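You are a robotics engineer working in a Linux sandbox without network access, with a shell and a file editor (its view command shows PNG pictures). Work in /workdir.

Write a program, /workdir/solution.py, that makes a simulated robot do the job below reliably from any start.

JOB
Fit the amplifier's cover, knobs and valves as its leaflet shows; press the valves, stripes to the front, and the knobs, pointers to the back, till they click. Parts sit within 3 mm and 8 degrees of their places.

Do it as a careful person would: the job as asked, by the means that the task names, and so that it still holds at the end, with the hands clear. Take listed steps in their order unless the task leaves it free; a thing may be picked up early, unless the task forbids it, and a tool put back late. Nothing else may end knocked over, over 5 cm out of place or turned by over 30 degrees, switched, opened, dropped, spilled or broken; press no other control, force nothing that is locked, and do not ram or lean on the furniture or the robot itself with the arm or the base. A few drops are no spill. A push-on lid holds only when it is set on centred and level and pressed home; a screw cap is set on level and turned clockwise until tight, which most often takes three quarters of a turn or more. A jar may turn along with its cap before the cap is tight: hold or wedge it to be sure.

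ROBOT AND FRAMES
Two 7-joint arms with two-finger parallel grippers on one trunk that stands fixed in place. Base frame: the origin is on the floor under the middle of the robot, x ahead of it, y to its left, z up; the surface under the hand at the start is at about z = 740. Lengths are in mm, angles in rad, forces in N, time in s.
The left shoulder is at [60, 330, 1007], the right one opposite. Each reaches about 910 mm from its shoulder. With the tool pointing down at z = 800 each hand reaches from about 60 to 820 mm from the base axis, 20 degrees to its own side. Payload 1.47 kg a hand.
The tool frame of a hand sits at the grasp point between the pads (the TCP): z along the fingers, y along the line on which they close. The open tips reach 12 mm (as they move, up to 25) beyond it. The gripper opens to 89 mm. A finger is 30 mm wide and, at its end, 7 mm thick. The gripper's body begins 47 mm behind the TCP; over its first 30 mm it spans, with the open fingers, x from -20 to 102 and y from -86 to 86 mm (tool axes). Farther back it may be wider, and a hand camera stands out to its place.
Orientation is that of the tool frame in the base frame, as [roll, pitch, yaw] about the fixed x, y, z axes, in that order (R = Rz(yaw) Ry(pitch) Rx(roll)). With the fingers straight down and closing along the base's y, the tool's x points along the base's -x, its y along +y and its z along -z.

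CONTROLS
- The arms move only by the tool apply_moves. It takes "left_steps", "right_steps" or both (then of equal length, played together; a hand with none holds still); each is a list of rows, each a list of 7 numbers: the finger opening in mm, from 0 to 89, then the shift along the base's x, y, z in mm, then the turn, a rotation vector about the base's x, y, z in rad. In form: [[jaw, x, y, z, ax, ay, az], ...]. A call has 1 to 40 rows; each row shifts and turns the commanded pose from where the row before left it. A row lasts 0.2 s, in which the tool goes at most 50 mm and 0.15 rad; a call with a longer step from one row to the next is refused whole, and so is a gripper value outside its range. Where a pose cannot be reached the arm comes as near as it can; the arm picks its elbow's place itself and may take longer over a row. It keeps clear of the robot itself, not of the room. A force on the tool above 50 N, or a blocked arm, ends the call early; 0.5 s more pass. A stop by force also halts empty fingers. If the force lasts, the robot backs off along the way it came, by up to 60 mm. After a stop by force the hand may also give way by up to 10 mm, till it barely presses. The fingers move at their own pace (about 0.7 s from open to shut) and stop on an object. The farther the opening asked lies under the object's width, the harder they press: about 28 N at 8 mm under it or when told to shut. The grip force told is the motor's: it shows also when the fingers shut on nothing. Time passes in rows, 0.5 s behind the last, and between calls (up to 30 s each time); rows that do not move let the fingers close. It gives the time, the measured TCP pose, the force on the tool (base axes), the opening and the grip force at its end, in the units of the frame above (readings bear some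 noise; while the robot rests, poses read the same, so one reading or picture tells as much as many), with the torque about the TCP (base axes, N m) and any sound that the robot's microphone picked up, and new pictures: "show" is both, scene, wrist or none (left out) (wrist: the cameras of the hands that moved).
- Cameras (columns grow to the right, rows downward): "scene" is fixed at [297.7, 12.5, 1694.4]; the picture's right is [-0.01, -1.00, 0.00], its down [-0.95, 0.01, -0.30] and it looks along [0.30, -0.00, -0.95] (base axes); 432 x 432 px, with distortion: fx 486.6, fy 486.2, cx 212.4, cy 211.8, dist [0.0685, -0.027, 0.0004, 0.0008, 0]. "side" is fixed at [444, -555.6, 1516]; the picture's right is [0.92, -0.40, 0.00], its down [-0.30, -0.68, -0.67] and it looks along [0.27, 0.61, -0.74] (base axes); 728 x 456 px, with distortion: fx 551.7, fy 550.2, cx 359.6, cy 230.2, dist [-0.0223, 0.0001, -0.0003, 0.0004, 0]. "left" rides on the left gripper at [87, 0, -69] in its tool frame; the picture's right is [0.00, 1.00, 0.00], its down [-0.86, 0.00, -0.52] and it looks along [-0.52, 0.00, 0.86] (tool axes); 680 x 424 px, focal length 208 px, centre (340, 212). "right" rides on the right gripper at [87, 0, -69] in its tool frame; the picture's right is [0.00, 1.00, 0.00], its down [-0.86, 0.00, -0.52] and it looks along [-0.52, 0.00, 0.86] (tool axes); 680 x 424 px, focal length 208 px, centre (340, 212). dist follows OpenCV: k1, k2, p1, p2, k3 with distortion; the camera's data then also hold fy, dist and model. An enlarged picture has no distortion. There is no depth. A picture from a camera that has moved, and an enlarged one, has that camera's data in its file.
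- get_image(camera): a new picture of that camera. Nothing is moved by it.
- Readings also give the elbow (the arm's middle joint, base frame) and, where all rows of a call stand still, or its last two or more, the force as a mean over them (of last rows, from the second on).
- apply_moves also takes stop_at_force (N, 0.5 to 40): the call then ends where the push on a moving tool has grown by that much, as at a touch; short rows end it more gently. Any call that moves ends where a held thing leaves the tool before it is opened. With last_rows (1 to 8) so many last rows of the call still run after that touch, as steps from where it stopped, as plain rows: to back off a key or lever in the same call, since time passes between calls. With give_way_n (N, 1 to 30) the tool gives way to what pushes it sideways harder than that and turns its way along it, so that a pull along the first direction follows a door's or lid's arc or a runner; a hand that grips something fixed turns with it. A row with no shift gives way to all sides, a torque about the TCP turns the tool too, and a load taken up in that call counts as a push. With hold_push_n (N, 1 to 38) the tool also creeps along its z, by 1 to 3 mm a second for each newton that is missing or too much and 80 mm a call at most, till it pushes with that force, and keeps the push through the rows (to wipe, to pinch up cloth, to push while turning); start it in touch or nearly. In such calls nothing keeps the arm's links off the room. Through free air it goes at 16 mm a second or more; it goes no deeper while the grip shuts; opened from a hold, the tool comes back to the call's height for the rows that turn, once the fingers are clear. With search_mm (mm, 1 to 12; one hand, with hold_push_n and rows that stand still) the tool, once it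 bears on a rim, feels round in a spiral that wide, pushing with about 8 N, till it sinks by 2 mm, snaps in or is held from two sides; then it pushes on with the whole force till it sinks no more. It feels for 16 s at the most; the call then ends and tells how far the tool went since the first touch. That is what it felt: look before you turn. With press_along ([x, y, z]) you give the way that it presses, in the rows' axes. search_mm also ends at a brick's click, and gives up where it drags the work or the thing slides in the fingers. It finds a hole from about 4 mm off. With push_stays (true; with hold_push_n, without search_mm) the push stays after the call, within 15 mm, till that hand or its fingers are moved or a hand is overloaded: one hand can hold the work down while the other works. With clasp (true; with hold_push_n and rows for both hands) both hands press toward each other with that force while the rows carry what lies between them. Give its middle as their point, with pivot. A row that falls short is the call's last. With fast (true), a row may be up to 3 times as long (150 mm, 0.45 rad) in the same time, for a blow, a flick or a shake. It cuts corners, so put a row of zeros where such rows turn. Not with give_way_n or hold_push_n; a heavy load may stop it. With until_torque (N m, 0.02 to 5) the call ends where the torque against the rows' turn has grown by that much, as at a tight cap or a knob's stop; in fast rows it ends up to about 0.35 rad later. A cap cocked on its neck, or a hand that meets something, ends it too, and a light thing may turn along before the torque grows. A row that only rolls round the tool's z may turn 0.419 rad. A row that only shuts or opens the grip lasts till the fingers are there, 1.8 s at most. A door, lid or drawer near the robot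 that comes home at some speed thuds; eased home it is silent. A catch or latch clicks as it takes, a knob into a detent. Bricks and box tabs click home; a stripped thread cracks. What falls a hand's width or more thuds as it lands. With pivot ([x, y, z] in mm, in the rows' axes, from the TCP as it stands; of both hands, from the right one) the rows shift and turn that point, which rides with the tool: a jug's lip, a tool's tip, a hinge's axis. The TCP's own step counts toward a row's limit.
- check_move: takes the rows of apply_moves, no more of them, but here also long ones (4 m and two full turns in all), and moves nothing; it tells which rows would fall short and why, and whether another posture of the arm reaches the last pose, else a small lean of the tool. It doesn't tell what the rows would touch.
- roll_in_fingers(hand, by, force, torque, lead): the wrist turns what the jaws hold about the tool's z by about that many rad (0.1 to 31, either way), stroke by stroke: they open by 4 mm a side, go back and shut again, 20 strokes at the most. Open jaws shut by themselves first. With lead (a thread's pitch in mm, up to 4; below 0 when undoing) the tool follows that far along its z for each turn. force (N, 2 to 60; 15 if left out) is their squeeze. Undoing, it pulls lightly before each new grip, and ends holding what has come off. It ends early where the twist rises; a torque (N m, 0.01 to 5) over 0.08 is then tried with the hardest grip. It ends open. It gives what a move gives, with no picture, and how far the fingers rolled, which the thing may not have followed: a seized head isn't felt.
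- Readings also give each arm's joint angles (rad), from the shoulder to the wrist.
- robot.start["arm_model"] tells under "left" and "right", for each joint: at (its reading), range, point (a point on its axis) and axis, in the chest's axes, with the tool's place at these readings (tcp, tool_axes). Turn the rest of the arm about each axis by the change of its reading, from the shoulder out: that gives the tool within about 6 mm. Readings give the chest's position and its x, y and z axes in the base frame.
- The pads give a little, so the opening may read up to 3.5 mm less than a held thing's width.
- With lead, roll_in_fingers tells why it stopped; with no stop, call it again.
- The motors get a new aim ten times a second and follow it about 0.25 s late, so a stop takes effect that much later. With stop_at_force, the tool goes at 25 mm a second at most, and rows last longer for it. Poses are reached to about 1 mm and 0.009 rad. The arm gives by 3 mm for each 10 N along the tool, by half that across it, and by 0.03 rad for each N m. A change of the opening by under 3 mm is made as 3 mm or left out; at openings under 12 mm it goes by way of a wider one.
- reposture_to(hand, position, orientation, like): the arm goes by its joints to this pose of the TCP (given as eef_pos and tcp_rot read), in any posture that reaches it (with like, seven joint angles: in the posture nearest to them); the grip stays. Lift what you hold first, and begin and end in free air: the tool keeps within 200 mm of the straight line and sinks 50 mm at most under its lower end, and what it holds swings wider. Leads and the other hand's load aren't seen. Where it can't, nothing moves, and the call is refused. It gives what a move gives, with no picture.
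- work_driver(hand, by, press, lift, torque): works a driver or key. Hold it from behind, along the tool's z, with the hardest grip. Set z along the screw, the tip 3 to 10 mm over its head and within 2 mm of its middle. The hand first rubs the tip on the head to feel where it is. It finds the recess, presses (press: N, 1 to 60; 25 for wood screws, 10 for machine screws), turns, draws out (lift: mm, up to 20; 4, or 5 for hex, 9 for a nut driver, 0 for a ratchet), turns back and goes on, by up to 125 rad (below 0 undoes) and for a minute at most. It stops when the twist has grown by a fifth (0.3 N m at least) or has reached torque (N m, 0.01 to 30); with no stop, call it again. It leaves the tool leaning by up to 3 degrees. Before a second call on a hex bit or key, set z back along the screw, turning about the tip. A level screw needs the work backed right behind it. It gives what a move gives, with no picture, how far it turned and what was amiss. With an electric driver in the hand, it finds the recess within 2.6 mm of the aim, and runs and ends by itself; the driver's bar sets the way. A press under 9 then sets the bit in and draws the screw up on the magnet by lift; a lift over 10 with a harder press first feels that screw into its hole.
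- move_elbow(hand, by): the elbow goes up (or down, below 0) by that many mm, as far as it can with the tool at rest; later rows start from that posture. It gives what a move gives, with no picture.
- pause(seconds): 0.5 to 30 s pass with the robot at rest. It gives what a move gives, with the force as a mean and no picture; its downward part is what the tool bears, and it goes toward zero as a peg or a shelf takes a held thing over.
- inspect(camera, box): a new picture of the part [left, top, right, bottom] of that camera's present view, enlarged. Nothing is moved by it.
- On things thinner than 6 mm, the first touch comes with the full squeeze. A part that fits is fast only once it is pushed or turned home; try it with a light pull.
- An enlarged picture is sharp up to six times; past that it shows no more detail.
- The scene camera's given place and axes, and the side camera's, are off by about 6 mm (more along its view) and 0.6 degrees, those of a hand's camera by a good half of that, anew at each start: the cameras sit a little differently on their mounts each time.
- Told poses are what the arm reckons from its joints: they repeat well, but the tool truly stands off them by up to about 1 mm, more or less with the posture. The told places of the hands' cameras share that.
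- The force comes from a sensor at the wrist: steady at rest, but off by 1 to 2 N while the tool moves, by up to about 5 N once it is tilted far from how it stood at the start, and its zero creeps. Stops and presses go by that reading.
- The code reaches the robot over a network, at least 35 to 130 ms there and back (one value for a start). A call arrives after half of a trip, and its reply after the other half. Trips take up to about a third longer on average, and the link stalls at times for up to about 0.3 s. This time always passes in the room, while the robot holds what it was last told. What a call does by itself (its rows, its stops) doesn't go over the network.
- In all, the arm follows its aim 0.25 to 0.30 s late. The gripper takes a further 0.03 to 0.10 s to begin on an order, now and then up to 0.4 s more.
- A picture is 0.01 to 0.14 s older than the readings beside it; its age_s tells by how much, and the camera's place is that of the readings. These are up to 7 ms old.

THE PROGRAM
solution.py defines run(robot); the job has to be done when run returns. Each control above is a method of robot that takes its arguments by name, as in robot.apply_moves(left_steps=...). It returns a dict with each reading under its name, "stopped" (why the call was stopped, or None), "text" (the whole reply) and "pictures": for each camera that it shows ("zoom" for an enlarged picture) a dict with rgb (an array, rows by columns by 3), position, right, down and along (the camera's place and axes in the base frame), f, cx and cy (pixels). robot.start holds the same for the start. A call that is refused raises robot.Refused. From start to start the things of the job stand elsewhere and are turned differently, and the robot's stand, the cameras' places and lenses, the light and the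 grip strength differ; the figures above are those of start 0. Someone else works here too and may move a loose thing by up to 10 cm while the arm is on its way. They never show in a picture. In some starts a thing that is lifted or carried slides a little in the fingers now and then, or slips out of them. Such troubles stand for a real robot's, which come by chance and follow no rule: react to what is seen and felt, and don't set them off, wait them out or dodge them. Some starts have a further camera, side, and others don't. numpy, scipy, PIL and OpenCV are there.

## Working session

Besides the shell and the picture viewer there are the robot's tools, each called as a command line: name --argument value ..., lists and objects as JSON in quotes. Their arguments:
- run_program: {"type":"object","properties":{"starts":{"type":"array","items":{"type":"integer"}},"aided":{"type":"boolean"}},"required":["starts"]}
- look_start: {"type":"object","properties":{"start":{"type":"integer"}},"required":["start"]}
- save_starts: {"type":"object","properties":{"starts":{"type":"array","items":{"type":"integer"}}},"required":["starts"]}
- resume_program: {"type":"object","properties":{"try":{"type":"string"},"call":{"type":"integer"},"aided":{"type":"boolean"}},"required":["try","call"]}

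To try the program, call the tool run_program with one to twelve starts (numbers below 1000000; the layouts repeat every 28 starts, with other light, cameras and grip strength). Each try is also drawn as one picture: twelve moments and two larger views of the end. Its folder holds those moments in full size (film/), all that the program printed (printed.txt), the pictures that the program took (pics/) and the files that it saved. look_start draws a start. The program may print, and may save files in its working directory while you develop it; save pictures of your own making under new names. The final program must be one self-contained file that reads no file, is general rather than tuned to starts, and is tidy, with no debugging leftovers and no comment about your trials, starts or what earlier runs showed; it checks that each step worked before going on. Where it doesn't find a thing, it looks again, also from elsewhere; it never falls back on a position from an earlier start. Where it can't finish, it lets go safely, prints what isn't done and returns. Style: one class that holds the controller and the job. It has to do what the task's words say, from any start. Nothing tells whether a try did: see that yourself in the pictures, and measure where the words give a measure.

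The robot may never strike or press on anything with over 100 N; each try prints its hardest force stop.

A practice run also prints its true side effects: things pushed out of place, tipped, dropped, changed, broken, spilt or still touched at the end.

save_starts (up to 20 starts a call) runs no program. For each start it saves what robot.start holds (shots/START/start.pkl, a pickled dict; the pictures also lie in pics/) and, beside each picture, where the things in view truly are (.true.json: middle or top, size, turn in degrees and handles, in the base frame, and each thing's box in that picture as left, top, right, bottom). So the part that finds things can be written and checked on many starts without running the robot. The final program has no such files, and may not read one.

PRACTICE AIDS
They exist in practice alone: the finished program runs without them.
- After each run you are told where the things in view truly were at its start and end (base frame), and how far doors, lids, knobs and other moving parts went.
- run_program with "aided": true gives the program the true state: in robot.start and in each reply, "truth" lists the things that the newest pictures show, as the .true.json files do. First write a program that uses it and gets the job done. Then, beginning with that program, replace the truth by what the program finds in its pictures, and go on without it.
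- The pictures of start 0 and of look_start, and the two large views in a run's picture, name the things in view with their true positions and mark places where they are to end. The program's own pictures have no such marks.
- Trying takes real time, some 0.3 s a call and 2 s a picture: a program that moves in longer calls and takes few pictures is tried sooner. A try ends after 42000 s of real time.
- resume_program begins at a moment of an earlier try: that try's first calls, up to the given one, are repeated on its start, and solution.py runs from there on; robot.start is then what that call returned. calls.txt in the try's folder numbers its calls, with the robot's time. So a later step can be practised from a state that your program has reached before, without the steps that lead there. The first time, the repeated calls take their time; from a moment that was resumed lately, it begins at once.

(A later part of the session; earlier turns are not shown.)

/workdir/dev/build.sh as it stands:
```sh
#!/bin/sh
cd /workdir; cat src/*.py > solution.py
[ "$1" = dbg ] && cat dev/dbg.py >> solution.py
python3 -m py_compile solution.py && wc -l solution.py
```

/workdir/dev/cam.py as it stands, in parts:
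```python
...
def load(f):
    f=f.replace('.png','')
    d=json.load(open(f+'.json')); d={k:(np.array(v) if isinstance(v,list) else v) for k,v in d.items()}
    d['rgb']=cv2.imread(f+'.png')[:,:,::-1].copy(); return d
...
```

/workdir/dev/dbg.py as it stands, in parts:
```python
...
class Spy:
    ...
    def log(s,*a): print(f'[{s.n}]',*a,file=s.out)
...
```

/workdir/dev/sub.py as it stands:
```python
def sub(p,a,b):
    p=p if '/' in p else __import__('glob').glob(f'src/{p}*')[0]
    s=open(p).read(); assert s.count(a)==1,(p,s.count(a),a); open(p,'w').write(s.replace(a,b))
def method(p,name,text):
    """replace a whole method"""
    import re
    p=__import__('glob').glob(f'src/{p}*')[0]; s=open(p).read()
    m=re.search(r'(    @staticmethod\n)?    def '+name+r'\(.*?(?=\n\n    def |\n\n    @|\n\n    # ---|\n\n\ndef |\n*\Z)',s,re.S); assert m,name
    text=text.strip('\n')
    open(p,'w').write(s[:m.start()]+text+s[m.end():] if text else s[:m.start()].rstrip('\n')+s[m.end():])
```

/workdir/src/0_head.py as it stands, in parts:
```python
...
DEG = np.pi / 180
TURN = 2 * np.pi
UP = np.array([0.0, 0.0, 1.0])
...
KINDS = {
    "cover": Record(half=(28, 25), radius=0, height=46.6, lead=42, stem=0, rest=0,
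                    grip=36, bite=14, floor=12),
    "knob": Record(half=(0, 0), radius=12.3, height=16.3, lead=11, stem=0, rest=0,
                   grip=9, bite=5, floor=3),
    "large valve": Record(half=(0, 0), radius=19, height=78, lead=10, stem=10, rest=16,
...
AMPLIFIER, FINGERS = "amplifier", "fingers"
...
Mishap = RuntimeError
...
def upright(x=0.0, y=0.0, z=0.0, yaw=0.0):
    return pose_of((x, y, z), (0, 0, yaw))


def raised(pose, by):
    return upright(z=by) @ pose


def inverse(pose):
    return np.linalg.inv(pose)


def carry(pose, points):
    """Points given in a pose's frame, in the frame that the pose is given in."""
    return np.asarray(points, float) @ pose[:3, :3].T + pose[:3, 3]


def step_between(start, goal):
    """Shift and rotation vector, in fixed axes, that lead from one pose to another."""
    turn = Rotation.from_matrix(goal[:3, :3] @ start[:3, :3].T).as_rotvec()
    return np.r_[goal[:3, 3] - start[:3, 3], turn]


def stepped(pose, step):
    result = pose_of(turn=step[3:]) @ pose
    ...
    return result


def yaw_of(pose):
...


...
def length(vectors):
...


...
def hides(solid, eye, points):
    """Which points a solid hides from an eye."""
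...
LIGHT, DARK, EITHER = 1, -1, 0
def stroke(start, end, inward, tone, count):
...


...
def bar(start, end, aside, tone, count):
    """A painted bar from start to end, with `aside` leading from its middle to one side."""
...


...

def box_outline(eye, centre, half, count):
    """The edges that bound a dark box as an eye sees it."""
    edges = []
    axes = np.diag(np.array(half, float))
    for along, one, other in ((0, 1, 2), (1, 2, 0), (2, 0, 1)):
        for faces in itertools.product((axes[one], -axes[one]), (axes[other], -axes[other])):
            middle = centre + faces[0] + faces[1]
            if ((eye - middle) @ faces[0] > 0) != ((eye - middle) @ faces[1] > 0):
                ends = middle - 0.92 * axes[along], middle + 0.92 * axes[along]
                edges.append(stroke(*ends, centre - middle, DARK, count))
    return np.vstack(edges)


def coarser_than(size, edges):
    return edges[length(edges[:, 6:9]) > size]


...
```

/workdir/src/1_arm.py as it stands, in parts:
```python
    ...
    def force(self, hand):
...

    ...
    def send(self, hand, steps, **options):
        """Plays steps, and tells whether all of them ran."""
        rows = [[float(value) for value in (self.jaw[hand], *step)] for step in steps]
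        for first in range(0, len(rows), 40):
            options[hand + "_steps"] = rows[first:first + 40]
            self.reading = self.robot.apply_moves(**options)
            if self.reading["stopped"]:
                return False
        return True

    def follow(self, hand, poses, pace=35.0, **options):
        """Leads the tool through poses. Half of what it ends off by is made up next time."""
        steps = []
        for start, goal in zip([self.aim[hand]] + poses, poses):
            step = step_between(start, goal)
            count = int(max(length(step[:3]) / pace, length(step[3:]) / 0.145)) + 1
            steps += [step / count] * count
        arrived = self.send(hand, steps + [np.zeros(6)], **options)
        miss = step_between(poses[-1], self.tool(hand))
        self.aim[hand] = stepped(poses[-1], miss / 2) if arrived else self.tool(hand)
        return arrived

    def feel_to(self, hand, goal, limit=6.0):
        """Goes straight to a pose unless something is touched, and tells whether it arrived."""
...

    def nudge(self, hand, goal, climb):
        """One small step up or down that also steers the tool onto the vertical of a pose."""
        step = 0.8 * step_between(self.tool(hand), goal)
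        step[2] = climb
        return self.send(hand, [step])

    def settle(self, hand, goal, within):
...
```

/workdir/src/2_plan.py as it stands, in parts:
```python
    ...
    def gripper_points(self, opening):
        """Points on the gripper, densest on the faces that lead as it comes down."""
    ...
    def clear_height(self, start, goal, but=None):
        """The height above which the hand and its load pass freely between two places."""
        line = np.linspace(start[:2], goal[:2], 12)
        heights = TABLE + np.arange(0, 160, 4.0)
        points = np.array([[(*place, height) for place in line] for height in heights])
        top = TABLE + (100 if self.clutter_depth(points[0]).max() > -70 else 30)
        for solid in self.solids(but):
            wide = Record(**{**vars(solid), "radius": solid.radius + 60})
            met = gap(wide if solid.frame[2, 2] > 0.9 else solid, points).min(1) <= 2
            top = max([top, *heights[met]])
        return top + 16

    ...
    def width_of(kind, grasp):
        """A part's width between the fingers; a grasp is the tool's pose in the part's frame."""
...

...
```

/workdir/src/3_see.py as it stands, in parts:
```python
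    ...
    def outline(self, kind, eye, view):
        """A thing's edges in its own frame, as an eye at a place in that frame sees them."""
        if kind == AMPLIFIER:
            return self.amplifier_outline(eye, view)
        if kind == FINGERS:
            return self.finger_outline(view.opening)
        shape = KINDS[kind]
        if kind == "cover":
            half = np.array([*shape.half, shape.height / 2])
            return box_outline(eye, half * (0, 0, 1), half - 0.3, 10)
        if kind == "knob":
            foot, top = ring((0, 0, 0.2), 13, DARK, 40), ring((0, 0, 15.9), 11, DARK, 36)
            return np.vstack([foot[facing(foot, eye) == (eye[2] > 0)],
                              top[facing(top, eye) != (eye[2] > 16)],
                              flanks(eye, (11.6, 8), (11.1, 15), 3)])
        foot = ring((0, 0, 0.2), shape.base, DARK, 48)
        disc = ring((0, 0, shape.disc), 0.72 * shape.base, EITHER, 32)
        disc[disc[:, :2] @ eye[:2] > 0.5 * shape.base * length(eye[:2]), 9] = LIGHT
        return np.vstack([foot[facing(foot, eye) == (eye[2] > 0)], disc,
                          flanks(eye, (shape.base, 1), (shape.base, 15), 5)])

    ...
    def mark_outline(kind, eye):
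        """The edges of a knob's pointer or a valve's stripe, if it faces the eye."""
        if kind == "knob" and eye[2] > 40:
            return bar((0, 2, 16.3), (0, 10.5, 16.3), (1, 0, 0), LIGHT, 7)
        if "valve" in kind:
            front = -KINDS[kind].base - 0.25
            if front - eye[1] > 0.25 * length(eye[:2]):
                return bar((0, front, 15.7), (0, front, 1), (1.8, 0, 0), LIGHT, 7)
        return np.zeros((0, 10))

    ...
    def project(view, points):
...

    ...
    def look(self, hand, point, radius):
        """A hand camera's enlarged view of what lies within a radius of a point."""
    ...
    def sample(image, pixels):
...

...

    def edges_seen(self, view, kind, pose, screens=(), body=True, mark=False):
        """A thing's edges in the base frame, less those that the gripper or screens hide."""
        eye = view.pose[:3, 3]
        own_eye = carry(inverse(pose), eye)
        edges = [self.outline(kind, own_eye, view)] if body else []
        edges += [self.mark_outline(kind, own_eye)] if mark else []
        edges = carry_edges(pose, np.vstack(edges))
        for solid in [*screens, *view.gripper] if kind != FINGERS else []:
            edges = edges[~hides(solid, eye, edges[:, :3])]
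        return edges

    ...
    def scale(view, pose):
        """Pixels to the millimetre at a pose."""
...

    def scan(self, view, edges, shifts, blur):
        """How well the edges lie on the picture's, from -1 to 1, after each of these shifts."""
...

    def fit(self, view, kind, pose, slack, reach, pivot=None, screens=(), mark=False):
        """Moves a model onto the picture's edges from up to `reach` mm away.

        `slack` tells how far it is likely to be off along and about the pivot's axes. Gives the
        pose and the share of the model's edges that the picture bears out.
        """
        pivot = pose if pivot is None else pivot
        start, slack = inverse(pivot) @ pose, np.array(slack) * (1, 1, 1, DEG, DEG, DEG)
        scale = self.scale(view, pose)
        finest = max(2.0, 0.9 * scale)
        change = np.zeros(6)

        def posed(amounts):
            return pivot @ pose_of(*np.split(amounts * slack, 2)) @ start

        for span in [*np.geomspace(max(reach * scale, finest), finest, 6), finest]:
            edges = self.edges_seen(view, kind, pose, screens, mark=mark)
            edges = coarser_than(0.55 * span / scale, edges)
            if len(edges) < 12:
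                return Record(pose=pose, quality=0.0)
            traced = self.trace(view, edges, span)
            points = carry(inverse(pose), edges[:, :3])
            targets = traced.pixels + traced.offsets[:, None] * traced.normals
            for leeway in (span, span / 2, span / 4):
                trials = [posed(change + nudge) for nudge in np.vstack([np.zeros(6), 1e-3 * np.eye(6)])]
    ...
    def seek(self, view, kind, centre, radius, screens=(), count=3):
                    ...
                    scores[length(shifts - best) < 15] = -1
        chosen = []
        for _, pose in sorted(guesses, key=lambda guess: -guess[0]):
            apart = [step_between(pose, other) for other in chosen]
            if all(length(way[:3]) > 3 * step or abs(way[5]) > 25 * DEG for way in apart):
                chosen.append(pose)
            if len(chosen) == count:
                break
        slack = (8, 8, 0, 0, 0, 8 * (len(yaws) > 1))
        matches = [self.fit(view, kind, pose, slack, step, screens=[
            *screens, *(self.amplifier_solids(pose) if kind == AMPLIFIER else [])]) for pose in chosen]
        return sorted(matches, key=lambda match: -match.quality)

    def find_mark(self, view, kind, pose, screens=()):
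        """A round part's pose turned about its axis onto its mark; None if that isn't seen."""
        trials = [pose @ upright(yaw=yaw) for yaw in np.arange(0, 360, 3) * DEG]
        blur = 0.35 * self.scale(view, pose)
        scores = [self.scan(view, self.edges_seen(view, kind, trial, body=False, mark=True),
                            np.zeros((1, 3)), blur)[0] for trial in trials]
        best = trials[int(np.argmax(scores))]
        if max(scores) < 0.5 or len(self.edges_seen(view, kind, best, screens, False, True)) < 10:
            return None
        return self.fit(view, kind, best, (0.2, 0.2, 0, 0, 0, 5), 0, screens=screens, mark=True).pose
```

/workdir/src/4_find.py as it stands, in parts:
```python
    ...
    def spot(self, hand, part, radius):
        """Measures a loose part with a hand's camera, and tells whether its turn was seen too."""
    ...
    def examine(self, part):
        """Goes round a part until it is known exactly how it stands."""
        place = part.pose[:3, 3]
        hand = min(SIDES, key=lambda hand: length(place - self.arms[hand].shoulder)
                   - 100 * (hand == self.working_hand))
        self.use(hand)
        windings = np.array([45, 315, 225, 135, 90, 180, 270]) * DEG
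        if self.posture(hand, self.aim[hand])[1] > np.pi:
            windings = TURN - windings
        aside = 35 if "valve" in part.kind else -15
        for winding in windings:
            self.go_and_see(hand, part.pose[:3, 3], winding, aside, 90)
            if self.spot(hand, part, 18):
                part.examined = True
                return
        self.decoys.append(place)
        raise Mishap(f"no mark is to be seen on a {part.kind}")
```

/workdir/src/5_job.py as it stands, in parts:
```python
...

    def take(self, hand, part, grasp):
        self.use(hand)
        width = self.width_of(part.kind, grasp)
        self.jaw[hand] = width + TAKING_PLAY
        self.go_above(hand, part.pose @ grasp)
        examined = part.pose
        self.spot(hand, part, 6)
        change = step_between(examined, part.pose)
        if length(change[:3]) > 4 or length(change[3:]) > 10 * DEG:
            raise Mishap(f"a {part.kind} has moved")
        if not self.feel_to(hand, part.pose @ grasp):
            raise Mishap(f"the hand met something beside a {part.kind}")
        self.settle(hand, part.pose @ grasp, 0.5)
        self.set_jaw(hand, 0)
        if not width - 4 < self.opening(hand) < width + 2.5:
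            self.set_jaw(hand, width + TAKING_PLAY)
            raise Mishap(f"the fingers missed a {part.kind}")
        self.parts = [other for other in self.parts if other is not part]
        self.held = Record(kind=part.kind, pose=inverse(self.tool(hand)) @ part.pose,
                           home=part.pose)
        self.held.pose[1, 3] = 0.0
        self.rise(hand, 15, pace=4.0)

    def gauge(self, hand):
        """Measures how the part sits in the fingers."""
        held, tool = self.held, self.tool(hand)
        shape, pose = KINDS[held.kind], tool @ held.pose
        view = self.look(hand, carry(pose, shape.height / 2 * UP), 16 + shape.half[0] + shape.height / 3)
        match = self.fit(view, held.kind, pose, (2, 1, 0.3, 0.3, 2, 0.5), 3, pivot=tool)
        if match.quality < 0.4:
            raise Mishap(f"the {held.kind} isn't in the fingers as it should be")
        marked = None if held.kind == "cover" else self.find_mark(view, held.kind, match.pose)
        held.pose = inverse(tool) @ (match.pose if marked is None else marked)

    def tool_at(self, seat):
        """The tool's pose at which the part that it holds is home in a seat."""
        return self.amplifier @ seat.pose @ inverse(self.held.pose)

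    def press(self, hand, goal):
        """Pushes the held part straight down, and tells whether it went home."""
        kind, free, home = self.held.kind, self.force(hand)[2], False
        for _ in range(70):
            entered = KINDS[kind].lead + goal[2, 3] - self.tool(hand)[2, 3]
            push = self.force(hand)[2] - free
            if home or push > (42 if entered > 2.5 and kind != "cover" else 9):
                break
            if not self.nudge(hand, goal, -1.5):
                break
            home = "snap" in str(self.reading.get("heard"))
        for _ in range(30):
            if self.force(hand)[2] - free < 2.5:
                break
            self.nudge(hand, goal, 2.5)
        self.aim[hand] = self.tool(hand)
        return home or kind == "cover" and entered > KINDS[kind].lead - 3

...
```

View /workdir/view/a.png

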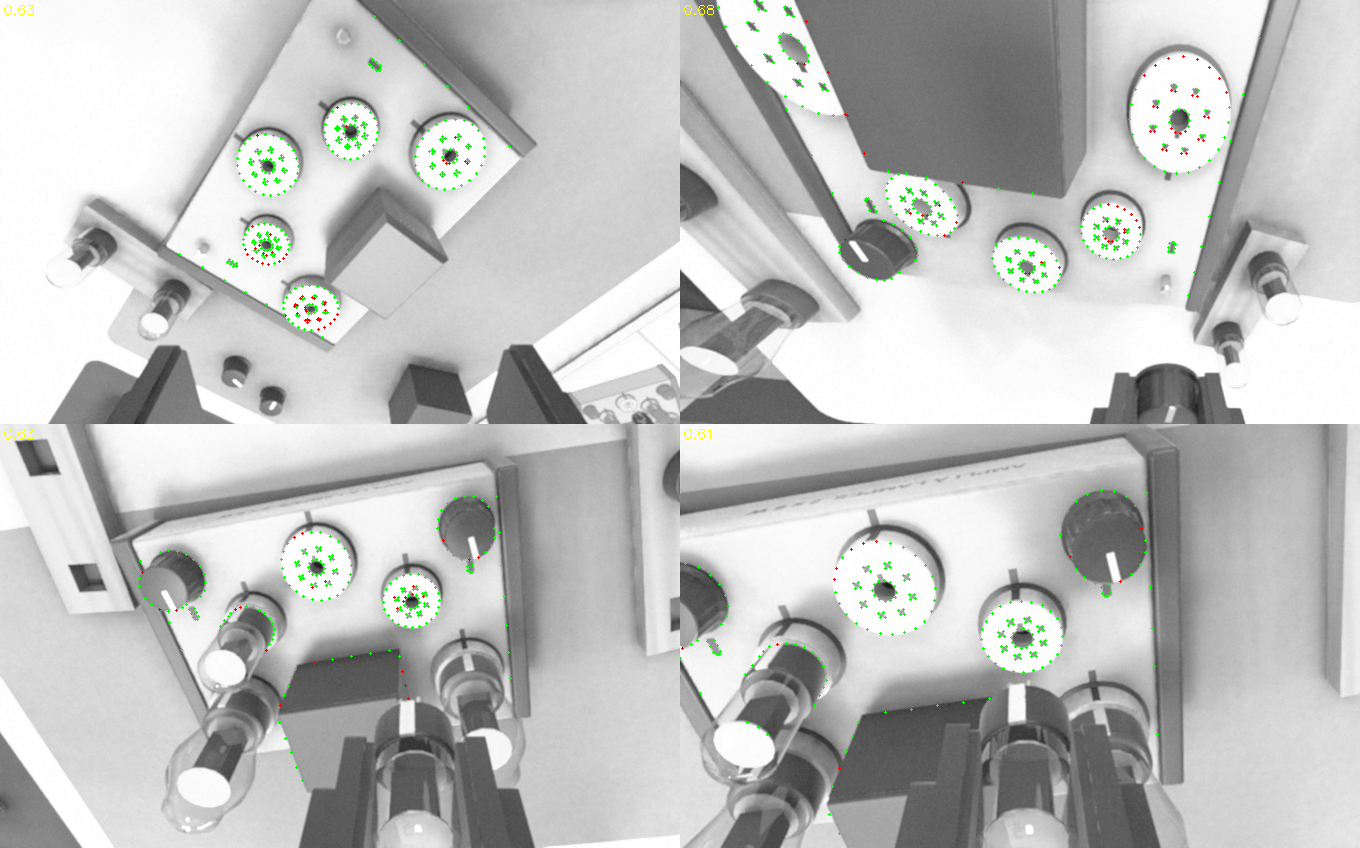

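```bash
cd /workdir && python3 - <<'E'
exec(open('dev/sub.py').read())
s=open('src/0_head.py').read(); i=s.index('def box_outline'); j=s.index('def coarser_than')
open('src/0_head.py','w').write(s[:i]+'''def box_outline(eye, centre, half):
    """The edges of a dark box as an eye sees it. Those of its top count most: no shadow blurs them."""
    edges = []
    axes = np.diag(half)
    for along, one, other in ((0, 1, 2), (1, 2, 0), (2, 0, 1)):
        for faces in itertools.product((axes[one], -axes[one]), (axes[other], -axes[other])):
            middle = centre + faces[0] + faces[1]
            shown = sum((eye - middle) @ face > 0 for face in faces)
            if shown:
                edges.append(stroke(middle - 0.92 * axes[along], middle + 0.92 * axes[along],
                                    centre - middle, DARK if shown == 1 else EITHER,
                                    12 if middle[2] > centre[2] else 5))
    return np.vstack(edges)


'''+s[j:])
sub('3','half - 0.3, 10)','half - 0.3)')
sub('3','bar((0, 2, 16.3), (0, 10.5, 16.3), (1, 0, 0), LIGHT, 7)','bar((0, 0.5, 16.3), (0, 10.3, 16.3), (1, 0, 0), LIGHT, 7)')
sub('3','front - eye[1] > 0.25 * length(eye[:2])','front - eye[1] > 0.4 * length(eye[:2])')
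sub('3','''        for solid in [*screens, *view.gripper] if kind != FINGERS else []:
            edges = edges[~hides(solid, eye, edges[:, :3])]
''','''        for solid in screens:
            edges = edges[~hides(solid, eye, edges[:, :3])]
        for solid in view.gripper if kind != FINGERS else []:
            edges = edges[~hides(solid, eye, 2 * edges[:, :3] - eye)]
''')
sub('3','less those that the gripper or screens hide."""','less those behind screens or in line with the gripper."""')
sub('3','screens=(), mark=False):\n        """Moves','screens=(), body=True, mark=False):\n        """Moves')
sub('3','self.edges_seen(view, kind, pose, screens, mark=mark)','self.edges_seen(view, kind, pose, screens, body, mark)')
sub('3','''        slack = (8, 8, 0, 0, 0, 8 * (len(yaws) > 1))
        matches = [self.fit(view, kind, pose, slack, step, screens=[''','''        if kind == "cover":
            chosen += [pose @ upright(yaw=TURN / 4) for pose in chosen]
        slack = (8, 8, 0, 0, 0, 8 * (len(yaws) > 1))
        matches = [self.fit(view, kind, pose, slack, 1.5 * step, screens=[''')
method('3','find_mark','''
    def mark_contrast(self, view, kind, pose, screens):
        """By what share a part's mark would be lighter than both its sides, were it at this pose."""
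        edges = self.edges_seen(view, kind, pose, screens, body=False, mark=True)
        if len(edges) < 12:
            return 0.0
        across = edges[:, None, :3] + np.array([0.55, -0.55])[:, None] * edges[:, None, 6:9]
        inside, outside = self.sample(view.shade, self.project(view, across)).T
        return np.percentile((inside - outside) / (inside + 10), 30)

    def find_mark(self, view, kind, pose, screens=()):
        """A round part's pose turned about its axis onto its mark; None if that isn't seen."""
        trials = [pose @ upright(yaw=yaw) for yaw in np.arange(0, 360, 3) * DEG]
        scores = [self.mark_contrast(view, kind, trial, screens) for trial in trials]
        if max(scores) < 0.2:
            return None
        slack = (1, 1, 0, 0, 0, 8) if kind == "knob" else (0, 0, 0.5, 0, 0, 8)
        mark = self.fit(view, kind, trials[np.argmax(scores)], slack, 1.2, screens=screens,
                        body=False, mark=True)
        return pose @ upright(yaw=yaw_of(inverse(pose) @ mark.pose))
''')
sub('2','solid.radius + 60','solid.radius + 115')
sub('1','''            if self.reading["stopped"]:
                return False
''','''            if self.reading["stopped"]:
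                self.aim[hand] = self.tool(hand)
                return False
''')
sub('1','''        arrived = self.send(hand, steps + [np.zeros(6)], **options)
        miss = step_between(poses[-1], self.tool(hand))
        self.aim[hand] = stepped(poses[-1], miss / 2) if arrived else self.tool(hand)
        return arrived
''','''        if not self.send(hand, steps + [np.zeros(6)], **options):
            return False
        self.aim[hand] = stepped(poses[-1], step_between(poses[-1], self.tool(hand)) / 2)
        return True
''')
sub('1','''        step[2] = climb
''','''        step[2] = climb
        self.aim[hand] = stepped(self.aim[hand], step)
''')
sub('4','aside = 35 if "valve" in part.kind else -15','aside = {"cover": -70, "knob": -40}.get(part.kind, 35)')
sub('5','''        examined = part.pose
        self.spot(hand, part, 6)
''','''        examined = part.pose
        self.feel_to(hand, raised(part.pose @ grasp, self.overlap(part, grasp) + 14))
        self.spot(hand, part, 6)
''')
sub('5','''    def take(self''','''    def overlap(self, part, grasp):
        """How far the fingers reach down past the top of a part."""
        lowest = carry(part.pose @ grasp, self.gripper_points(self.width_of(part.kind, grasp)))
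        return carry(part.pose, KINDS[part.kind].height * UP)[2] - lowest[:, 2].min()

    def take(self''')
method('5','gauge','''
    def gauge(self, hand):
        """Measures how the part sits in the fingers; it may have slid down in them."""
        held, tool = self.held, self.tool(hand)
        shape, pose = KINDS[held.kind], tool @ held.pose
        view = self.look(hand, carry(pose, shape.height / 3 * UP), 19 + shape.half[0] + shape.height / 4)
        shifts = np.outer(np.arange(-24, 3, 0.5), UP)
        scores = self.scan(view, self.edges_seen(view, held.kind, pose), shifts,
                           0.6 * self.scale(view, pose))
        slide = -shifts[scores.argmax(), 2]
        if slide > 1.9:
            match = self.fit(view, held.kind, raised(pose, -slide), (0.4, 1, 3, 0.3, 2, 0.5), 2.5, tool)
        else:
            match = self.fit(view, held.kind, pose, (1, 1, 0.3, 0.3, 2, 0.5), 2.5, tool)
        if match.quality < 0.2:
            raise Mishap(f"the {held.kind} isn't in the fingers as it should be")
        marked = None if held.kind == "cover" else self.find_mark(view, held.kind, match.pose)
        held.pose = inverse(tool) @ (match.pose if marked is None else marked)
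''')
method('5','press','''
    def press(self, hand, goal):
        """Pushes the held part straight down, and tells whether it went home."""
        kind, free, home = self.held.kind, self.force(hand)[2], False
        for _ in range(70):
            entered = KINDS[kind].lead + goal[2, 3] - self.tool(hand)[2, 3]
            push = self.force(hand)[2] - free
            if home or push > (42 if entered > 2.0 and kind != "cover" else 10):
                break
            if not self.nudge(hand, goal, -4 if kind == "cover" else -1.5):
                break
            home = "snap" in str(self.reading.get("heard"))
        self.follow(hand, [self.tool(hand)], pace=4.0)
        return home or kind == "cover" and entered > KINDS[kind].lead - 3
''')
E
dev/build.sh dbg
cat > dev/sum.py <<'E'
# summary of logs: python3 dev/sum.py 015
import sys,glob,re
for d in sorted(glob.glob(f'runs/{sys.argv[1]}_*')):
    L=open(d+'/log.txt').read().splitlines()
    print('==',d[5:],open(d+'/printed.txt').read().strip().splitlines()[-1])
    for i,l in enumerate(L):
        big=False
        m=re.search(r'(gauge|spot \w+ [a-z ]+ True|locate_amplifier) err \[([^]]*)\] yaw (\S+)',l)
        if m:
            e=[abs(float(x)) for x in m[2].split()]; y=abs(float(m[3])); big=max(e[:2])>1.9 or e[2]>2.5 or min(y,180-y)>3.5
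        if big or 'RAISED' in l or 'press False' in l or 'Error' in l or ('!' in l and 'None snap' not in l) or 'NOTE' in l: print('  ',re.sub(r'apply_moves |RuntimeError|; the commanded pose.*got','',l)[:int(sys.argv[2]) if len(sys.argv)>2 else 170])
E
```

```text
1150 solution.py
```

run_program --starts '[0,1,3,4,5,6]' --aided true

```text
start 0: the program ran to its end; ended at 590 s after 399 calls; force stops 0; side effects: none; picture: runs/015_start0/film.png
truly, at the start (base frame, mm): valve amplifier middle [527.0, 3.0, 783.0], turned -144.0 degrees; transformer cover middle [690.0, -32.0, 763.0], turned 81.0 degrees; large valve middle [686.0, 168.0, 790.0], turned -59.0 degrees; large valve middle [538.0, 192.0, 790.0], turned -154.0 degrees; rectifier valve middle [612.0, 180.0, 782.0], turned -129.0 degrees; small valve middle [637.0, -152.0, 777.0], turned -47.0 degrees; small valve middle [577.0, -145.0, 777.0], turned -132.0 degrees; control knob middle [687.0, -224.0, 749.0], turned -139.0 degrees; control knob middle [455.0, -168.0, 749.0], turned 4.0 degrees; gauze panel middle [562.0, -350.0, 787.0], turned -90.0 degrees; gauze panel middle [604.0, -350.0, 787.0], turned -90.0 degrees; short valve holder middle [607.0, -148.0, 748.0], turned -97.0 degrees; long valve holder middle [612.0, 180.0, 748.0], turned -99.0 degrees; gauze panel middle [646.0, -350.0, 787.0], turned -90.0 degrees; panel holder middle [625.0, -350.0, 748.0], turned -90.0 degrees; gauze panel middle [688.0, -350.0, 787.0], turned -90.0 degrees
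truly, at the end (base frame, mm): valve amplifier middle [527.0, 3.0, 783.0], turned -144.0 degrees; transformer cover middle [548.0, -26.0, 807.0], turned 36.0 degrees; large valve middle [495.0, -58.0, 829.0], turned -144.0 degrees; large valve middle [595.0, 15.0, 829.0], turned -144.0 degrees; rectifier valve middle [503.0, 36.0, 821.0], turned -149.0 degrees; small valve middle [549.0, 40.0, 817.0], turned -143.0 degrees; small valve middle [484.0, -6.0, 817.0], turned -144.0 degrees; control knob middle [444.0, -1.0, 793.0], turned -143.0 degrees; control knob middle [557.0, 81.0, 793.0], turned -146.0 degrees; thumb nut middle [519.0, -470.0, 748.0], turned -90.0 degrees; thumb nut middle [519.0, -540.0, 748.0], turned -90.0 degrees; gauze panel middle [562.0, -350.0, 787.0], turned -90.0 degrees; gauze panel middle [604.0, -350.0, 787.0], turned -90.0 degrees; cheese safe frame middle [628.0, -505.0, 797.0], turned -90.0 degrees; gauze panel middle [646.0, -350.0, 787.0], turned -90.0 degrees; panel holder middle [625.0, -350.0, 748.0], turned -90.0 degrees
filled 8 calls 399 t 589.8

start 1: the program ran to its end; ended at 639 s after 442 calls; force stops 0; side effects: none; picture: runs/015_start1/film.png
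truly, at the start (base frame, mm): valve amplifier middle [594.0, -90.0, 783.0], turned 144.0 degrees; transformer cover middle [773.0, -180.0, 763.0], turned 167.0 degrees; large valve middle [708.0, 82.0, 790.0], turned -54.0 degrees; large valve middle [559.0, 91.0, 790.0], turned -149.0 degrees; rectifier valve middle [634.0, 86.0, 782.0], turned -124.0 degrees; small valve middle [593.0, -255.0, 777.0], turned -53.0 degrees; small valve middle [534.0, -241.0, 777.0], turned -138.0 degrees; control knob middle [693.0, -245.0, 749.0], turned -115.0 degrees; control knob middle [465.0, -278.0, 749.0], turned -30.0 degrees; short valve holder middle [563.0, -248.0, 748.0], turned -103.0 degrees; long valve holder middle [634.0, 86.0, 748.0], turned -94.0 degrees; gauze panel middle [562.0, -450.0, 787.0], turned -90.0 degrees; gauze panel middle [604.0, -450.0, 787.0], turned -90.0 degrees; gauze panel middle [646.0, -450.0, 787.0], turned -90.0 degrees; panel holder middle [625.0, -450.0, 748.0], turned -90.0 degrees; gauze panel middle [688.0, -450.0, 787.0], turned -90.0 degrees
truly, at the end (base frame, mm): valve amplifier middle [594.0, -90.0, 783.0], turned 144.0 degrees; transformer cover middle [572.0, -118.0, 807.0], turned 144.0 degrees; large valve middle [526.0, -77.0, 829.0], turned 144.0 degrees; large valve middle [626.0, -151.0, 829.0], turned 147.0 degrees; rectifier valve middle [619.0, -57.0, 821.0], turned 146.0 degrees; small valve middle [637.0, -99.0, 817.0], turned 143.0 degrees; small valve middle [572.0, -52.0, 817.0], turned 145.0 degrees; control knob middle [677.0, -94.0, 793.0], turned 145.0 degrees; control knob middle [565.0, -11.0, 793.0], turned 144.0 degrees; gauze panel middle [562.0, -450.0, 787.0], turned -90.0 degrees; thumb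 nut middle [519.0, -570.0, 748.0], turned -90.0 degrees; gauze panel middle [604.0, -450.0, 787.0], turned -90.0 degrees; thumb nut middle [519.0, -640.0, 748.0], turned -90.0 degrees; gauze panel middle [646.0, -450.0, 787.0], turned -90.0 degrees; panel holder middle [625.0, -450.0, 748.0], turned -90.0 degrees; cheese safe frame middle [628.0, -605.0, 797.0], turned -90.0 degrees
filled 8 calls 442 t 639.1

start 3: the program ran to its end; ended at 257 s after 202 calls; force stops 1, the hardest at 150 N; side effects: va knob0 is still touched; picture: runs/015_start3/film.png
truly, at the start (base frame, mm): valve amplifier middle [686.0, 49.0, 783.0], turned -5.0 degrees; transformer cover middle [740.0, -138.0, 763.0], turned -95.0 degrees; large valve middle [805.0, 229.0, 790.0], turned -29.0 degrees; large valve middle [665.0, 175.0, 790.0], turned -124.0 degrees; rectifier valve middle [735.0, 202.0, 782.0], turned -99.0 degrees; small valve middle [626.0, -98.0, 777.0], turned -47.0 degrees; small valve middle [566.0, -90.0, 777.0], turned -132.0 degrees; control knob middle [670.0, -166.0, 749.0], turned -131.0 degrees; control knob middle [593.0, -196.0, 749.0], turned -46.0 degrees; gauze panel middle [612.0, -300.0, 787.0], turned -90.0 degrees; short valve holder middle [596.0, -94.0, 748.0], turned -97.0 degrees; gauze panel middle [654.0, -300.0, 787.0], turned -90.0 degrees
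truly, at the end (base frame, mm): valve amplifier middle [687.0, 49.0, 783.0], turned -5.0 degrees; transformer cover middle [690.0, 85.0, 807.0], turned -5.0 degrees; large valve middle [805.0, 229.0, 790.0], turned -29.0 degrees; large valve middle [665.0, 175.0, 790.0], turned -124.0 degrees; rectifier valve middle [735.0, 202.0, 782.0], turned -99.0 degrees; small valve middle [626.0, -98.0, 777.0], turned -47.0 degrees; small valve middle [566.0, -90.0, 777.0], turned -132.0 degrees; control knob middle [753.0, -3.0, 801.0], turned -5.0 degrees; control knob middle [593.0, -196.0, 749.0], turned -46.0 degrees; short valve holder middle [596.0, -94.0, 748.0], turned -97.0 degrees; leaflet middle [958.0, 57.0, 873.0], turned -91.0 degrees; long valve holder middle [735.0, 202.0, 748.0], turned -69.0 degrees; gauze panel middle [738.0, -300.0, 787.0], turned -90.0 degrees; gauze panel middle [696.0, -300.0, 787.0], turned -90.0 degrees; gauze panel middle [654.0, -300.0, 787.0], turned -90.0 degrees; panel holder middle [675.0, -300.0, 748.0], turned -90.0 degrees
the knob didn't go home
filled 1 calls 202 t 257.3

start 4: the program ran to its end; ended at 228 s after 173 calls; force stops 0; side effects: va knob1 is still touched; picture: runs/015_start4/film.png
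truly, at the start (base frame, mm): valve amplifier middle [633.0, -1.0, 783.0], turned -106.0 degrees; transformer cover middle [416.0, 21.0, 763.0], turned 139.0 degrees; large valve middle [621.0, 174.0, 790.0], turned -55.0 degrees; large valve middle [472.0, 187.0, 790.0], turned -150.0 degrees; rectifier valve middle [547.0, 181.0, 782.0], turned -125.0 degrees; small valve middle [666.0, -158.0, 777.0], turned -38.0 degrees; small valve middle [606.0, -160.0, 777.0], turned -123.0 degrees; control knob middle [641.0, -242.0, 749.0], turned -151.0 degrees; control knob middle [469.0, -111.0, 749.0], turned 0.0 degrees; gauze panel middle [562.0, -350.0, 787.0], turned -90.0 degrees; gauze panel middle [604.0, -350.0, 787.0], turned -90.0 degrees; short valve holder middle [636.0, -159.0, 748.0], turned -88.0 degrees; gauze panel middle [646.0, -350.0, 787.0], turned -90.0 degrees; long valve holder middle [547.0, 181.0, 748.0], turned -95.0 degrees; panel holder middle [625.0, -350.0, 748.0], turned -90.0 degrees; gauze panel middle [688.0, -350.0, 787.0], turned -90.0 degrees
truly, at the end (base frame, mm): valve amplifier middle [633.0, -1.0, 783.0], turned -106.0 degrees; transformer cover middle [668.0, -11.0, 807.0], turned 74.0 degrees; large valve middle [621.0, 174.0, 790.0], turned -55.0 degrees; large valve middle [472.0, 187.0, 790.0], turned -150.0 degrees; rectifier valve middle [547.0, 181.0, 782.0], turned -125.0 degrees; small valve middle [666.0, -158.0, 777.0], turned -38.0 degrees; small valve middle [606.0, -160.0, 777.0], turned -123.0 degrees; control knob middle [641.0, -242.0, 749.0], turned -151.0 degrees; control knob middle [574.0, -55.0, 805.0], turned -105.0 degrees; short valve holder middle [636.0, -159.0, 748.0], turned -88.0 degrees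; long valve holder middle [547.0, 181.0, 748.0], turned -95.0 degrees; gauze panel middle [562.0, -350.0, 787.0], turned -90.0 degrees; gauze panel middle [604.0, -350.0, 787.0], turned -90.0 degrees; gauze panel middle [646.0, -350.0, 787.0], turned -90.0 degrees; panel holder middle [625.0, -350.0, 748.0], turned -90.0 degrees; gauze panel middle [688.0, -350.0, 787.0], turned -90.0 degrees
the knob didn't go home
filled 1 calls 173 t 228.4

start 5: the program ran to its end; ended at 191 s after 77 calls; force stops 0; side effects: none; picture: runs/015_start5/film.png
truly, at the start (base frame, mm): valve amplifier middle [503.0, 93.0, 783.0], turned 179.0 degrees; transformer cover middle [659.0, 9.0, 763.0], turned 64.0 degrees; large valve middle [685.0, 211.0, 790.0], turned -59.0 degrees; large valve middle [537.0, 236.0, 790.0], turned -154.0 degrees; rectifier valve middle [611.0, 223.0, 782.0], turned -129.0 degrees; small valve middle [493.0, -95.0, 777.0], turned -39.0 degrees; small valve middle [433.0, -96.0, 777.0], turned -124.0 degrees; control knob middle [627.0, -186.0, 749.0], turned -154.0 degrees; control knob middle [595.0, -119.0, 749.0], turned -29.0 degrees; gauze panel middle [512.0, -300.0, 787.0], turned -90.0 degrees; short valve holder middle [463.0, -95.0, 748.0], turned -89.0 degrees; gauze panel middle [554.0, -300.0, 787.0], turned -90.0 degrees; gauze panel middle [596.0, -300.0, 787.0], turned -90.0 degrees; gauze panel middle [638.0, -300.0, 787.0], turned -90.0 degrees; panel holder middle [575.0, -300.0, 748.0], turned -90.0 degrees; thumb nut middle [469.0, -420.0, 748.0], turned -90.0 degrees
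truly, at the end (base frame, mm): valve amplifier middle [503.0, 93.0, 783.0], turned 179.0 degrees; transformer cover middle [658.0, 6.0, 763.0], turned 64.0 degrees; large valve middle [685.0, 211.0, 790.0], turned -59.0 degrees; large valve middle [537.0, 236.0, 790.0], turned -154.0 degrees; rectifier valve middle [611.0, 223.0, 782.0], turned -129.0 degrees; small valve middle [493.0, -95.0, 777.0], turned -39.0 degrees; small valve middle [433.0, -96.0, 777.0], turned -124.0 degrees; control knob middle [627.0, -186.0, 749.0], turned -154.0 degrees; control knob middle [595.0, -119.0, 749.0], turned -29.0 degrees; short valve holder middle [463.0, -95.0, 748.0], turned -89.0 degrees; long valve holder middle [611.0, 223.0, 748.0], turned -99.0 degrees; leaflet middle [885.0, 44.0, 873.0], turned -93.0 degrees; thumb nut middle [469.0, -490.0, 748.0], turned -90.0 degrees; gauze panel middle [638.0, -300.0, 787.0], turned -90.0 degrees; thumb nut middle [469.0, -420.0, 748.0], turned -90.0 degrees; gauze panel middle [596.0, -300.0, 787.0], turned -90.0 degrees
a cover isn't where it was seen
the fingers missed a cover
the fingers missed a cover
filled 0 calls 77 t 191.1

start 6: the program ran to its end; ended at 472 s after 292 calls; force stops 0; side effects: none; picture: runs/015_start6/film.png
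truly, at the start (base frame, mm): valve amplifier middle [443.0, -49.0, 783.0], turned -28.0 degrees; transformer cover middle [648.0, -204.0, 763.0], turned -143.0 degrees; large valve middle [624.0, 95.0, 790.0], turned 121.0 degrees; large valve middle [488.0, 111.0, 790.0], turned 56.0 degrees; rectifier valve middle [556.0, 103.0, 782.0], turned -124.0 degrees; small valve middle [570.0, -200.0, 777.0], turned -40.0 degrees; small valve middle [510.0, -200.0, 777.0], turned -125.0 degrees; control knob middle [675.0, -277.0, 749.0], turned -148.0 degrees; control knob middle [575.0, -284.0, 749.0], turned -53.0 degrees; long valve holder middle [556.0, 103.0, 748.0], turned -94.0 degrees; gauze panel middle [512.0, -400.0, 787.0], turned -90.0 degrees; short valve holder middle [540.0, -200.0, 748.0], turned -90.0 degrees; gauze panel middle [554.0, -400.0, 787.0], turned -90.0 degrees; gauze panel middle [596.0, -400.0, 787.0], turned -90.0 degrees; panel holder middle [575.0, -400.0, 748.0], turned -90.0 degrees; gauze panel middle [638.0, -400.0, 787.0], turned -90.0 degrees
truly, at the end (base frame, mm): valve amplifier middle [443.0, -49.0, 783.0], turned -28.0 degrees; transformer cover middle [460.0, -18.0, 807.0], turned 151.0 degrees; large valve middle [624.0, 95.0, 790.0], turned 121.0 degrees; large valve middle [403.0, 6.0, 829.0], turned -28.0 degrees; rectifier valve middle [556.0, 103.0, 782.0], turned -124.0 degrees; small valve middle [570.0, -200.0, 777.0], turned -40.0 degrees; small valve middle [510.0, -200.0, 777.0], turned -125.0 degrees; control knob middle [483.0, -123.0, 793.0], turned -28.0 degrees; control knob middle [360.0, -57.0, 793.0], turned -31.0 degrees; long valve holder middle [556.0, 103.0, 748.0], turned -94.0 degrees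; leaflet middle [859.0, -76.0, 873.0], turned -91.0 degrees; thumb nut middle [469.0, -520.0, 748.0], turned -90.0 degrees; gauze panel middle [512.0, -400.0, 787.0], turned -90.0 degrees; thumb nut middle [469.0, -590.0, 748.0], turned -90.0 degrees; gauze panel middle [554.0, -400.0, 787.0], turned -90.0 degrees; short valve holder middle [540.0, -200.0, 748.0], turned -90.0 degrees
a large valve isn't where it was seen
a large valve isn't where it was seen
a large valve isn't where it was seen
filled 4 calls 292 t 471.9
```

```bash
cd /workdir; python3 dev/sum.py 015 330; grep -A3 'take right knob\|take left knob' runs/015_start3/log.txt | cut -c1-150; grep 'spot' runs/015_start5/log.txt
```

```text
== 015_start0 filled 8 calls 399 t 589.8
== 015_start1 filled 8 calls 442 t 639.1
   [180] gauge err [-0.2 -0.5  0.3] yaw -3.7 tilt 0/0 change [-0.2 -0.3 -0.  -0.6 -0.6  5.2] w37.6 q0.73 
   [183] gauge err [-0.6 -0.5  0. ] yaw -4.0 tilt 0/0 change [-0.  -0.  -0.  -0.1 -0.   0.1] w37.6 q0.77 
   [312] press False 10.4/0 9.4/1 9.0/4 8.7/6 8.7/8 8.5/11 end [-0.6 -0.1  8.5 -6.4 -2.6 11.2]  
   [329] press False 11.2/0 9.3/1 9.1/2 8.9/4 8.5/8 8.5/10 8.5/13 end [-0.5  0.2  8.5 -8.  -2.6 13.3]  
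   [412] locate_amplifier err [-0.8 -2.1  0. ] yaw -0.6 tilt 0/0 [593.2, -92.09] q0.87 
== 015_start3 filled 1 calls 202 t 257.3
   [126]   ! stopped in row 1 (right hand): the arm was blocked; the commanded pose is now the measured one None
   [127] press False 12.1/-0 10.2/0 10.1/2 6.0/-1 5.9/-0 4.3/0 4.1/1 2.1/1 1.3/2 1.3/3 1.3/4 1.2/6 1.3/7 1.3/10 1.3/12 1.2/13 1.2/14 1.2/17 1.2/18 1.1/20 1.1/21 1.1/23 1.1/24 1.1/26 1.1/27 1.0/29 0.5/30 -0.1/30 -0.3/30 -0.3/31 -0.4/32 -0.5/33 -0.9/34 -0.7/2 end [ 1.2  0.6 -0.7 -3.5 -2.5  1.6]  
   [164]   ! stopped in row 1 (right hand): the force on the tool passed its limit at 150 N (the readings are from after the stop); the commanded pose is now the measured one None
   [165] press False 12.4/-0 10.0/-0 9.0/-0 8.7/3 8.7/4 8.7/5 8.7/8 8.7/9 8.7/11 8.5/12 8.7/13 8.5/14 8.3/15 8.3/16 5.5/13 5.5/15 5.5/18 5.5/19 5.5/20 5.4/22 5.4/23 5.4/26 5.3/27 5.3/29 5.2/30 5.0/32 5.0/33 -2.7/3 end [-0.6 -0.8 -2.7 -3.9 -2.7  3.2]  
   [168] gauge err [-2.  -1.7 -4.9] yaw 1.1 tilt 1/1 change [-0.9 -0.3 -0.2 -1.1 -0.8  2.9] w24.8 q0.44 
   [201]   ! stopped in row 1 (right hand): the arm was blocked; the commanded pose is now the measured one None
   [202] press False 11.5/-0 10.4/-0 8.1/-0 7.8/1 7.8/3 7.8/4 7.8/6 7.8/8 7.8/9 7.8/11 7.8/12 7.5/14 7.4/15 7.0/16 6.8/16 6.8/18 6.8/18 6.5/20 6.5/20 6.5/21 6.5/22 6.3/22 6.3/24 6.2/24 6.1/26 6.1/27 4.0/-2 end [-1.2 -1.3  4.  -5.9 -3.4 -2. ]  
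== 015_start4 filled 1 calls 173 t 228.4
   [140] press False 11.6/-0 9.5/-0 7.9/-0 6.6/-0 5.6/-0 4.1/-0 2.1/-0 2.0/2 1.9/5 1.9/7 1.9/10 1.8/12 1.8/14 1.8/16 1.8/20 1.8/20 1.8/22 1.8/25 1.7/28 1.6/30 1.0/30 0.5/31 -0.4/32 -0.8/32 -0.7/33 -0.7/34 -0.7/37 -0.7/37 -0.7/40 -0.7/40 -0.7/43 end [ 1.3  0.2 -0.7  0.5 -9.3 43.1]  
   [155] press False 11.6/-0 10.8/-0 9.7/2 9.2/3 9.2/6 9.2/10 9.2/11 end [-0.2  0.3  9.2 -6.6 -2.9 10.9]  
   [159] gauge err [-2.4 -0.4 -1.8] yaw 0.1 tilt 1/1 change [-1.3  0.  -0.4 -0.1 -1.1  2.2] w25.7 q0.80 
   [173] press False 10.9/-0 10.7/1 10.7/4 10.5/5 10.5/8 10.5/8 10.5/10 end [ 0.9  0.5 10.5  0.4  0.1 10.1]  
== 015_start5 filled 0 calls 77 t 191.1
   [31] spot RAISED ("a cover isn't where it was seen") q0.35
   [47] spot left cover True err [-2.6  4.3  0.3] yaw -89.7 tilt 0/0 q0.46 
   [51] spot left cover True err [-1.8  3.   0.3] yaw 90.5 tilt 0/0 q0.48 
   [54] take RAISED ('the fingers missed a cover') q0.00
   [70] spot left cover True err [-3.3 -0.5  0.3] yaw -90.4 tilt 0/0 q0.50 
   [74] spot left cover True err [-4.7 -3.5  0.3] yaw 89.5 tilt 0/0 q0.46 
   [77] take RAISED ('the fingers missed a cover') q0.00
== 015_start6 filled 4 calls 292 t 471.9
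   [232] spot RAISED ("a large valve isn't where it was seen") q0.30
   [232] take RAISED ("a large valve isn't where it was seen") q0.30
   [262] spot RAISED ("a large valve isn't where it was seen") q0.30
   [262] take RAISED ("a large valve isn't where it was seen") q0.30
   [292] spot RAISED ("a large valve isn't where it was seen") q0.29
   [292] take RAISED ("a large valve isn't where it was seen") q0.29
[79] take right knob w23.1 f27.9 lean21 side140 wind78 t144  
[82] locate_amplifier err [-0.2  0.1  0. ] yaw -0.5 tilt 0/0 [685.79, 49.06] q0.90 
[83] gauge err [-0.4 -0.2  0.1] yaw 0.6 tilt 0/0 change [-0.6  0.1 -0.2 -0.2  0.1  0.5] w23.1 q0.92 
[85] locate_amplifier err [-0.1  0.2  0. ] yaw -0.4 tilt 0/0 [685.86, 49.16] q0.72 
[31] spot RAISED RuntimeError("a cover isn't where it was seen") q0.35
[47] spot left cover True err [-2.6  4.3  0.3] yaw -89.7 tilt 0/0 q0.46 
[51] spot left cover True err [-1.8  3.   0.3] yaw 90.5 tilt 0/0 q0.48 
[70] spot left cover True err [-3.3 -0.5  0.3] yaw -90.4 tilt 0/0 q0.50 
[74] spot left cover True err [-4.7 -3.5  0.3] yaw 89.5 tilt 0/0 q0.46 
```

```bash
cd /workdir && cat > dev/snap.py <<'E'
import sys,glob,re
for a in sys.argv[1:]:
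  for d in sorted(glob.glob(f'runs/{a}_*')):
    o=[]
    for l in open(d+'/log.txt'):
        m=re.search(r'take (\w)\w+ (\w).* w(\S+) f(\S+) lean(\S+)',l)
        if m: k=m[2]+m[5]; g=m[4]
        if re.search('press\w* True',l) and k[0]!='c':
            p=[(float(a),float(b)) for a,b in re.findall(r'(-?[\d.]+)/(-?\d+)',l)]
            o.append(f'{k}:{p[-2][1]:.0f}@{p[-2][0]:.1f}>{p[-1][0]:.1f}')
    print(d[5:],g,*o)
E
python3 dev/snap.py 013 015 2>/dev/null; sed -n 88,94p runs/015_start3/calls.txt; grep -n "" runs/015_start3/log.txt | sed -n 26,32p | cut -c1-120
cat src/*.py > solution.py && cat >> solution.py <<'E'

def run(robot):
    import pickle
    st=pickle.load(open('/workdir/shots/3/start.pkl','rb')); r0=dict(robot.start)
    print(list(r0))
E
sed -n 1,39p dev/base.py
```

```text
013_start12 27.8
013_start2 27.3 k-7:3@0.3>0.4 k-14:6@0.6>0.7 l0:6@0.1>0.1 l-7:3@0.3>0.6 s0:4@0.1>0.1 s0:4@0.6>0.6
013_start4 28.0
015_start0 28.3 k0:27@0.9>0.0 k0:24@1.3>0.5 l7:18@4.2>0.2 l7:19@4.3>0.6 s7:14@4.0>0.4 s7:13@6.9>2.7 r0:18@4.8>1.0
015_start1 27.6 k0:22@1.4>0.5 k0:28@1.2>-0.0 l7:19@3.8>0.0 l0:18@3.9>0.0 s0:16@3.7>-0.1 s7:14@4.0>-0.1 r7:19@3.8>-0.1
015_start3 27.9
015_start4 27.6
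015_start5 27.6
015_start6 27.9 k0:23@1.5>0.5 k14:25@1.5>0.5 l0:17@4.6>0.2
88 157.3 s apply_moves
89 158.2 s apply_moves
90 159.0 s apply_moves
91 159.9 s apply_moves
92 160.7 s apply_moves
93 161.6 s apply_moves
94 162.4 s apply_moves
26:[85] locate_amplifier err [-0.1  0.2  0. ] yaw -0.4 tilt 0/0 [685.86, 49.16] q0.72 
27:[86] gauge err [-0.5 -0.6 -0.7] yaw 0.7 tilt 0/0 change [ 0.   0.  -0.1 -0.   0.1 -0.2] w23.1 q0.92 
28:[126]   ! apply_moves stopped in row 1 (right hand): the arm was blocked; the commanded pose is now the measured one 
29:[127] press False 12.1/-0 10.2/0 10.1/2 6.0/-1 5.9/-0 4.3/0 4.1/1 2.1/1 1.3/2 1.3/3 1.3/4 1.2/6 1.3/7 1.3/10 1.3/12 1
30:[129] locate_amplifier err [0.1 0.2 0. ] yaw -0.4 tilt 0/0 [686.11, 49.17] q0.72 
31:[130] gauge err [-0.8 -1.5 -2.3] yaw 0.5 tilt 1/0 change [-2.3 -0.2 -0.6  0.  -0.4  0.1] w24.1 q0.80 
32:[164]   ! apply_moves stopped in row 1 (right hand): the force on the tool passed its limit at 150 N (the readings ar
import numpy as np, cv2, pickle
from scipy.spatial.transform import Rotation as Rot
np.set_printoptions(precision=2,suppress=True,linewidth=200)
def down(yaw,pitch=0.0):
    """yaw: heading of the tool's -x (where the camera looks), degrees"""
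    return Rot.from_euler('z',np.radians(yaw))*Rot.from_euler('y',np.radians(pitch))*Rot.from_euler('y',np.pi)
class B:
    def __init__(s,robot):
        s.r=robot; s.last=robot.start; s.jaw={h:(89. if robot.start[h+'_grip_width']>85 else robot.start[h+'_grip_width']) for h in('left','right')}; s.n=0
        s.cmd={h:s.pose(h) for h in ('left','right')}
    def pose(s,h):
        return np.array(s.last[h+'_eef_pos'],float),Rot.from_euler('xyz',s.last[h+'_tcp_rot'])
    def rows(s,h,rows,**k):
        s.last=s.r.apply_moves(**{h+'_steps':[[float(x) for x in r] for r in rows]},**k); return s.last
    def go(s,h,p=None,R=None,jaw=None,step=40,hold=1,**k):
        p0,R0=s.pose(h)
        p=p0 if p is None else np.array(p,float); R=R0 if R is None else R
        if jaw is not None: s.jaw[h]=jaw
        rv=(R*R0.inv()).as_rotvec(); d=p-p0
        n=int(max(1,np.ceil(np.linalg.norm(d)/step),np.ceil(np.linalg.norm(rv)/0.14)))
        rows=[[s.jaw[h],*(d/n),*(rv/n)]]*n+[[s.jaw[h],0,0,0,0,0,0]]*hold
        for i in range(0,len(rows),40):
            s.rows(h,rows[i:i+40],**k)
            if s.last['stopped']: break
        q,Q=s.pose(h)
        print('go',h,p,'err',q-p,np.degrees((Q*R.inv()).as_rotvec()),'F',s.last[h+'_contact_force'],'w',s.last[h+'_grip_width'],s.last[h+'_gripper_force'],s.last['stopped'])
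        return s.last
    def pic(s,c):
        return s.r.get_image(camera=c)['pictures'][c]
    def zoom(s,c,P,rad,pic=None):
        pic=pic or s.pic(c)
        v=np.array(P,float)-pic['position']; z=v@pic['along']
        u=pic['cx']+pic['f']*(v@pic['right'])/z; w=pic['cy']+pic['f']*(v@pic['down'])/z
        r=pic['f']*rad/z; H,W=pic['rgb'].shape[:2]; rx=r*W/H
        box=[int(max(0,u-rx)),int(max(0,w-r)),int(min(W,u+rx)),int(min(H,w+r))]
        o=s.r.inspect(camera=c,box=box); print('zoom',c,box,o['text'][:20])
        return o['pictures']['zoom']
    def truth(s,name,r=None):
        return [t for t in (r or s.r.start)['truth'] if t['name']==name]
```

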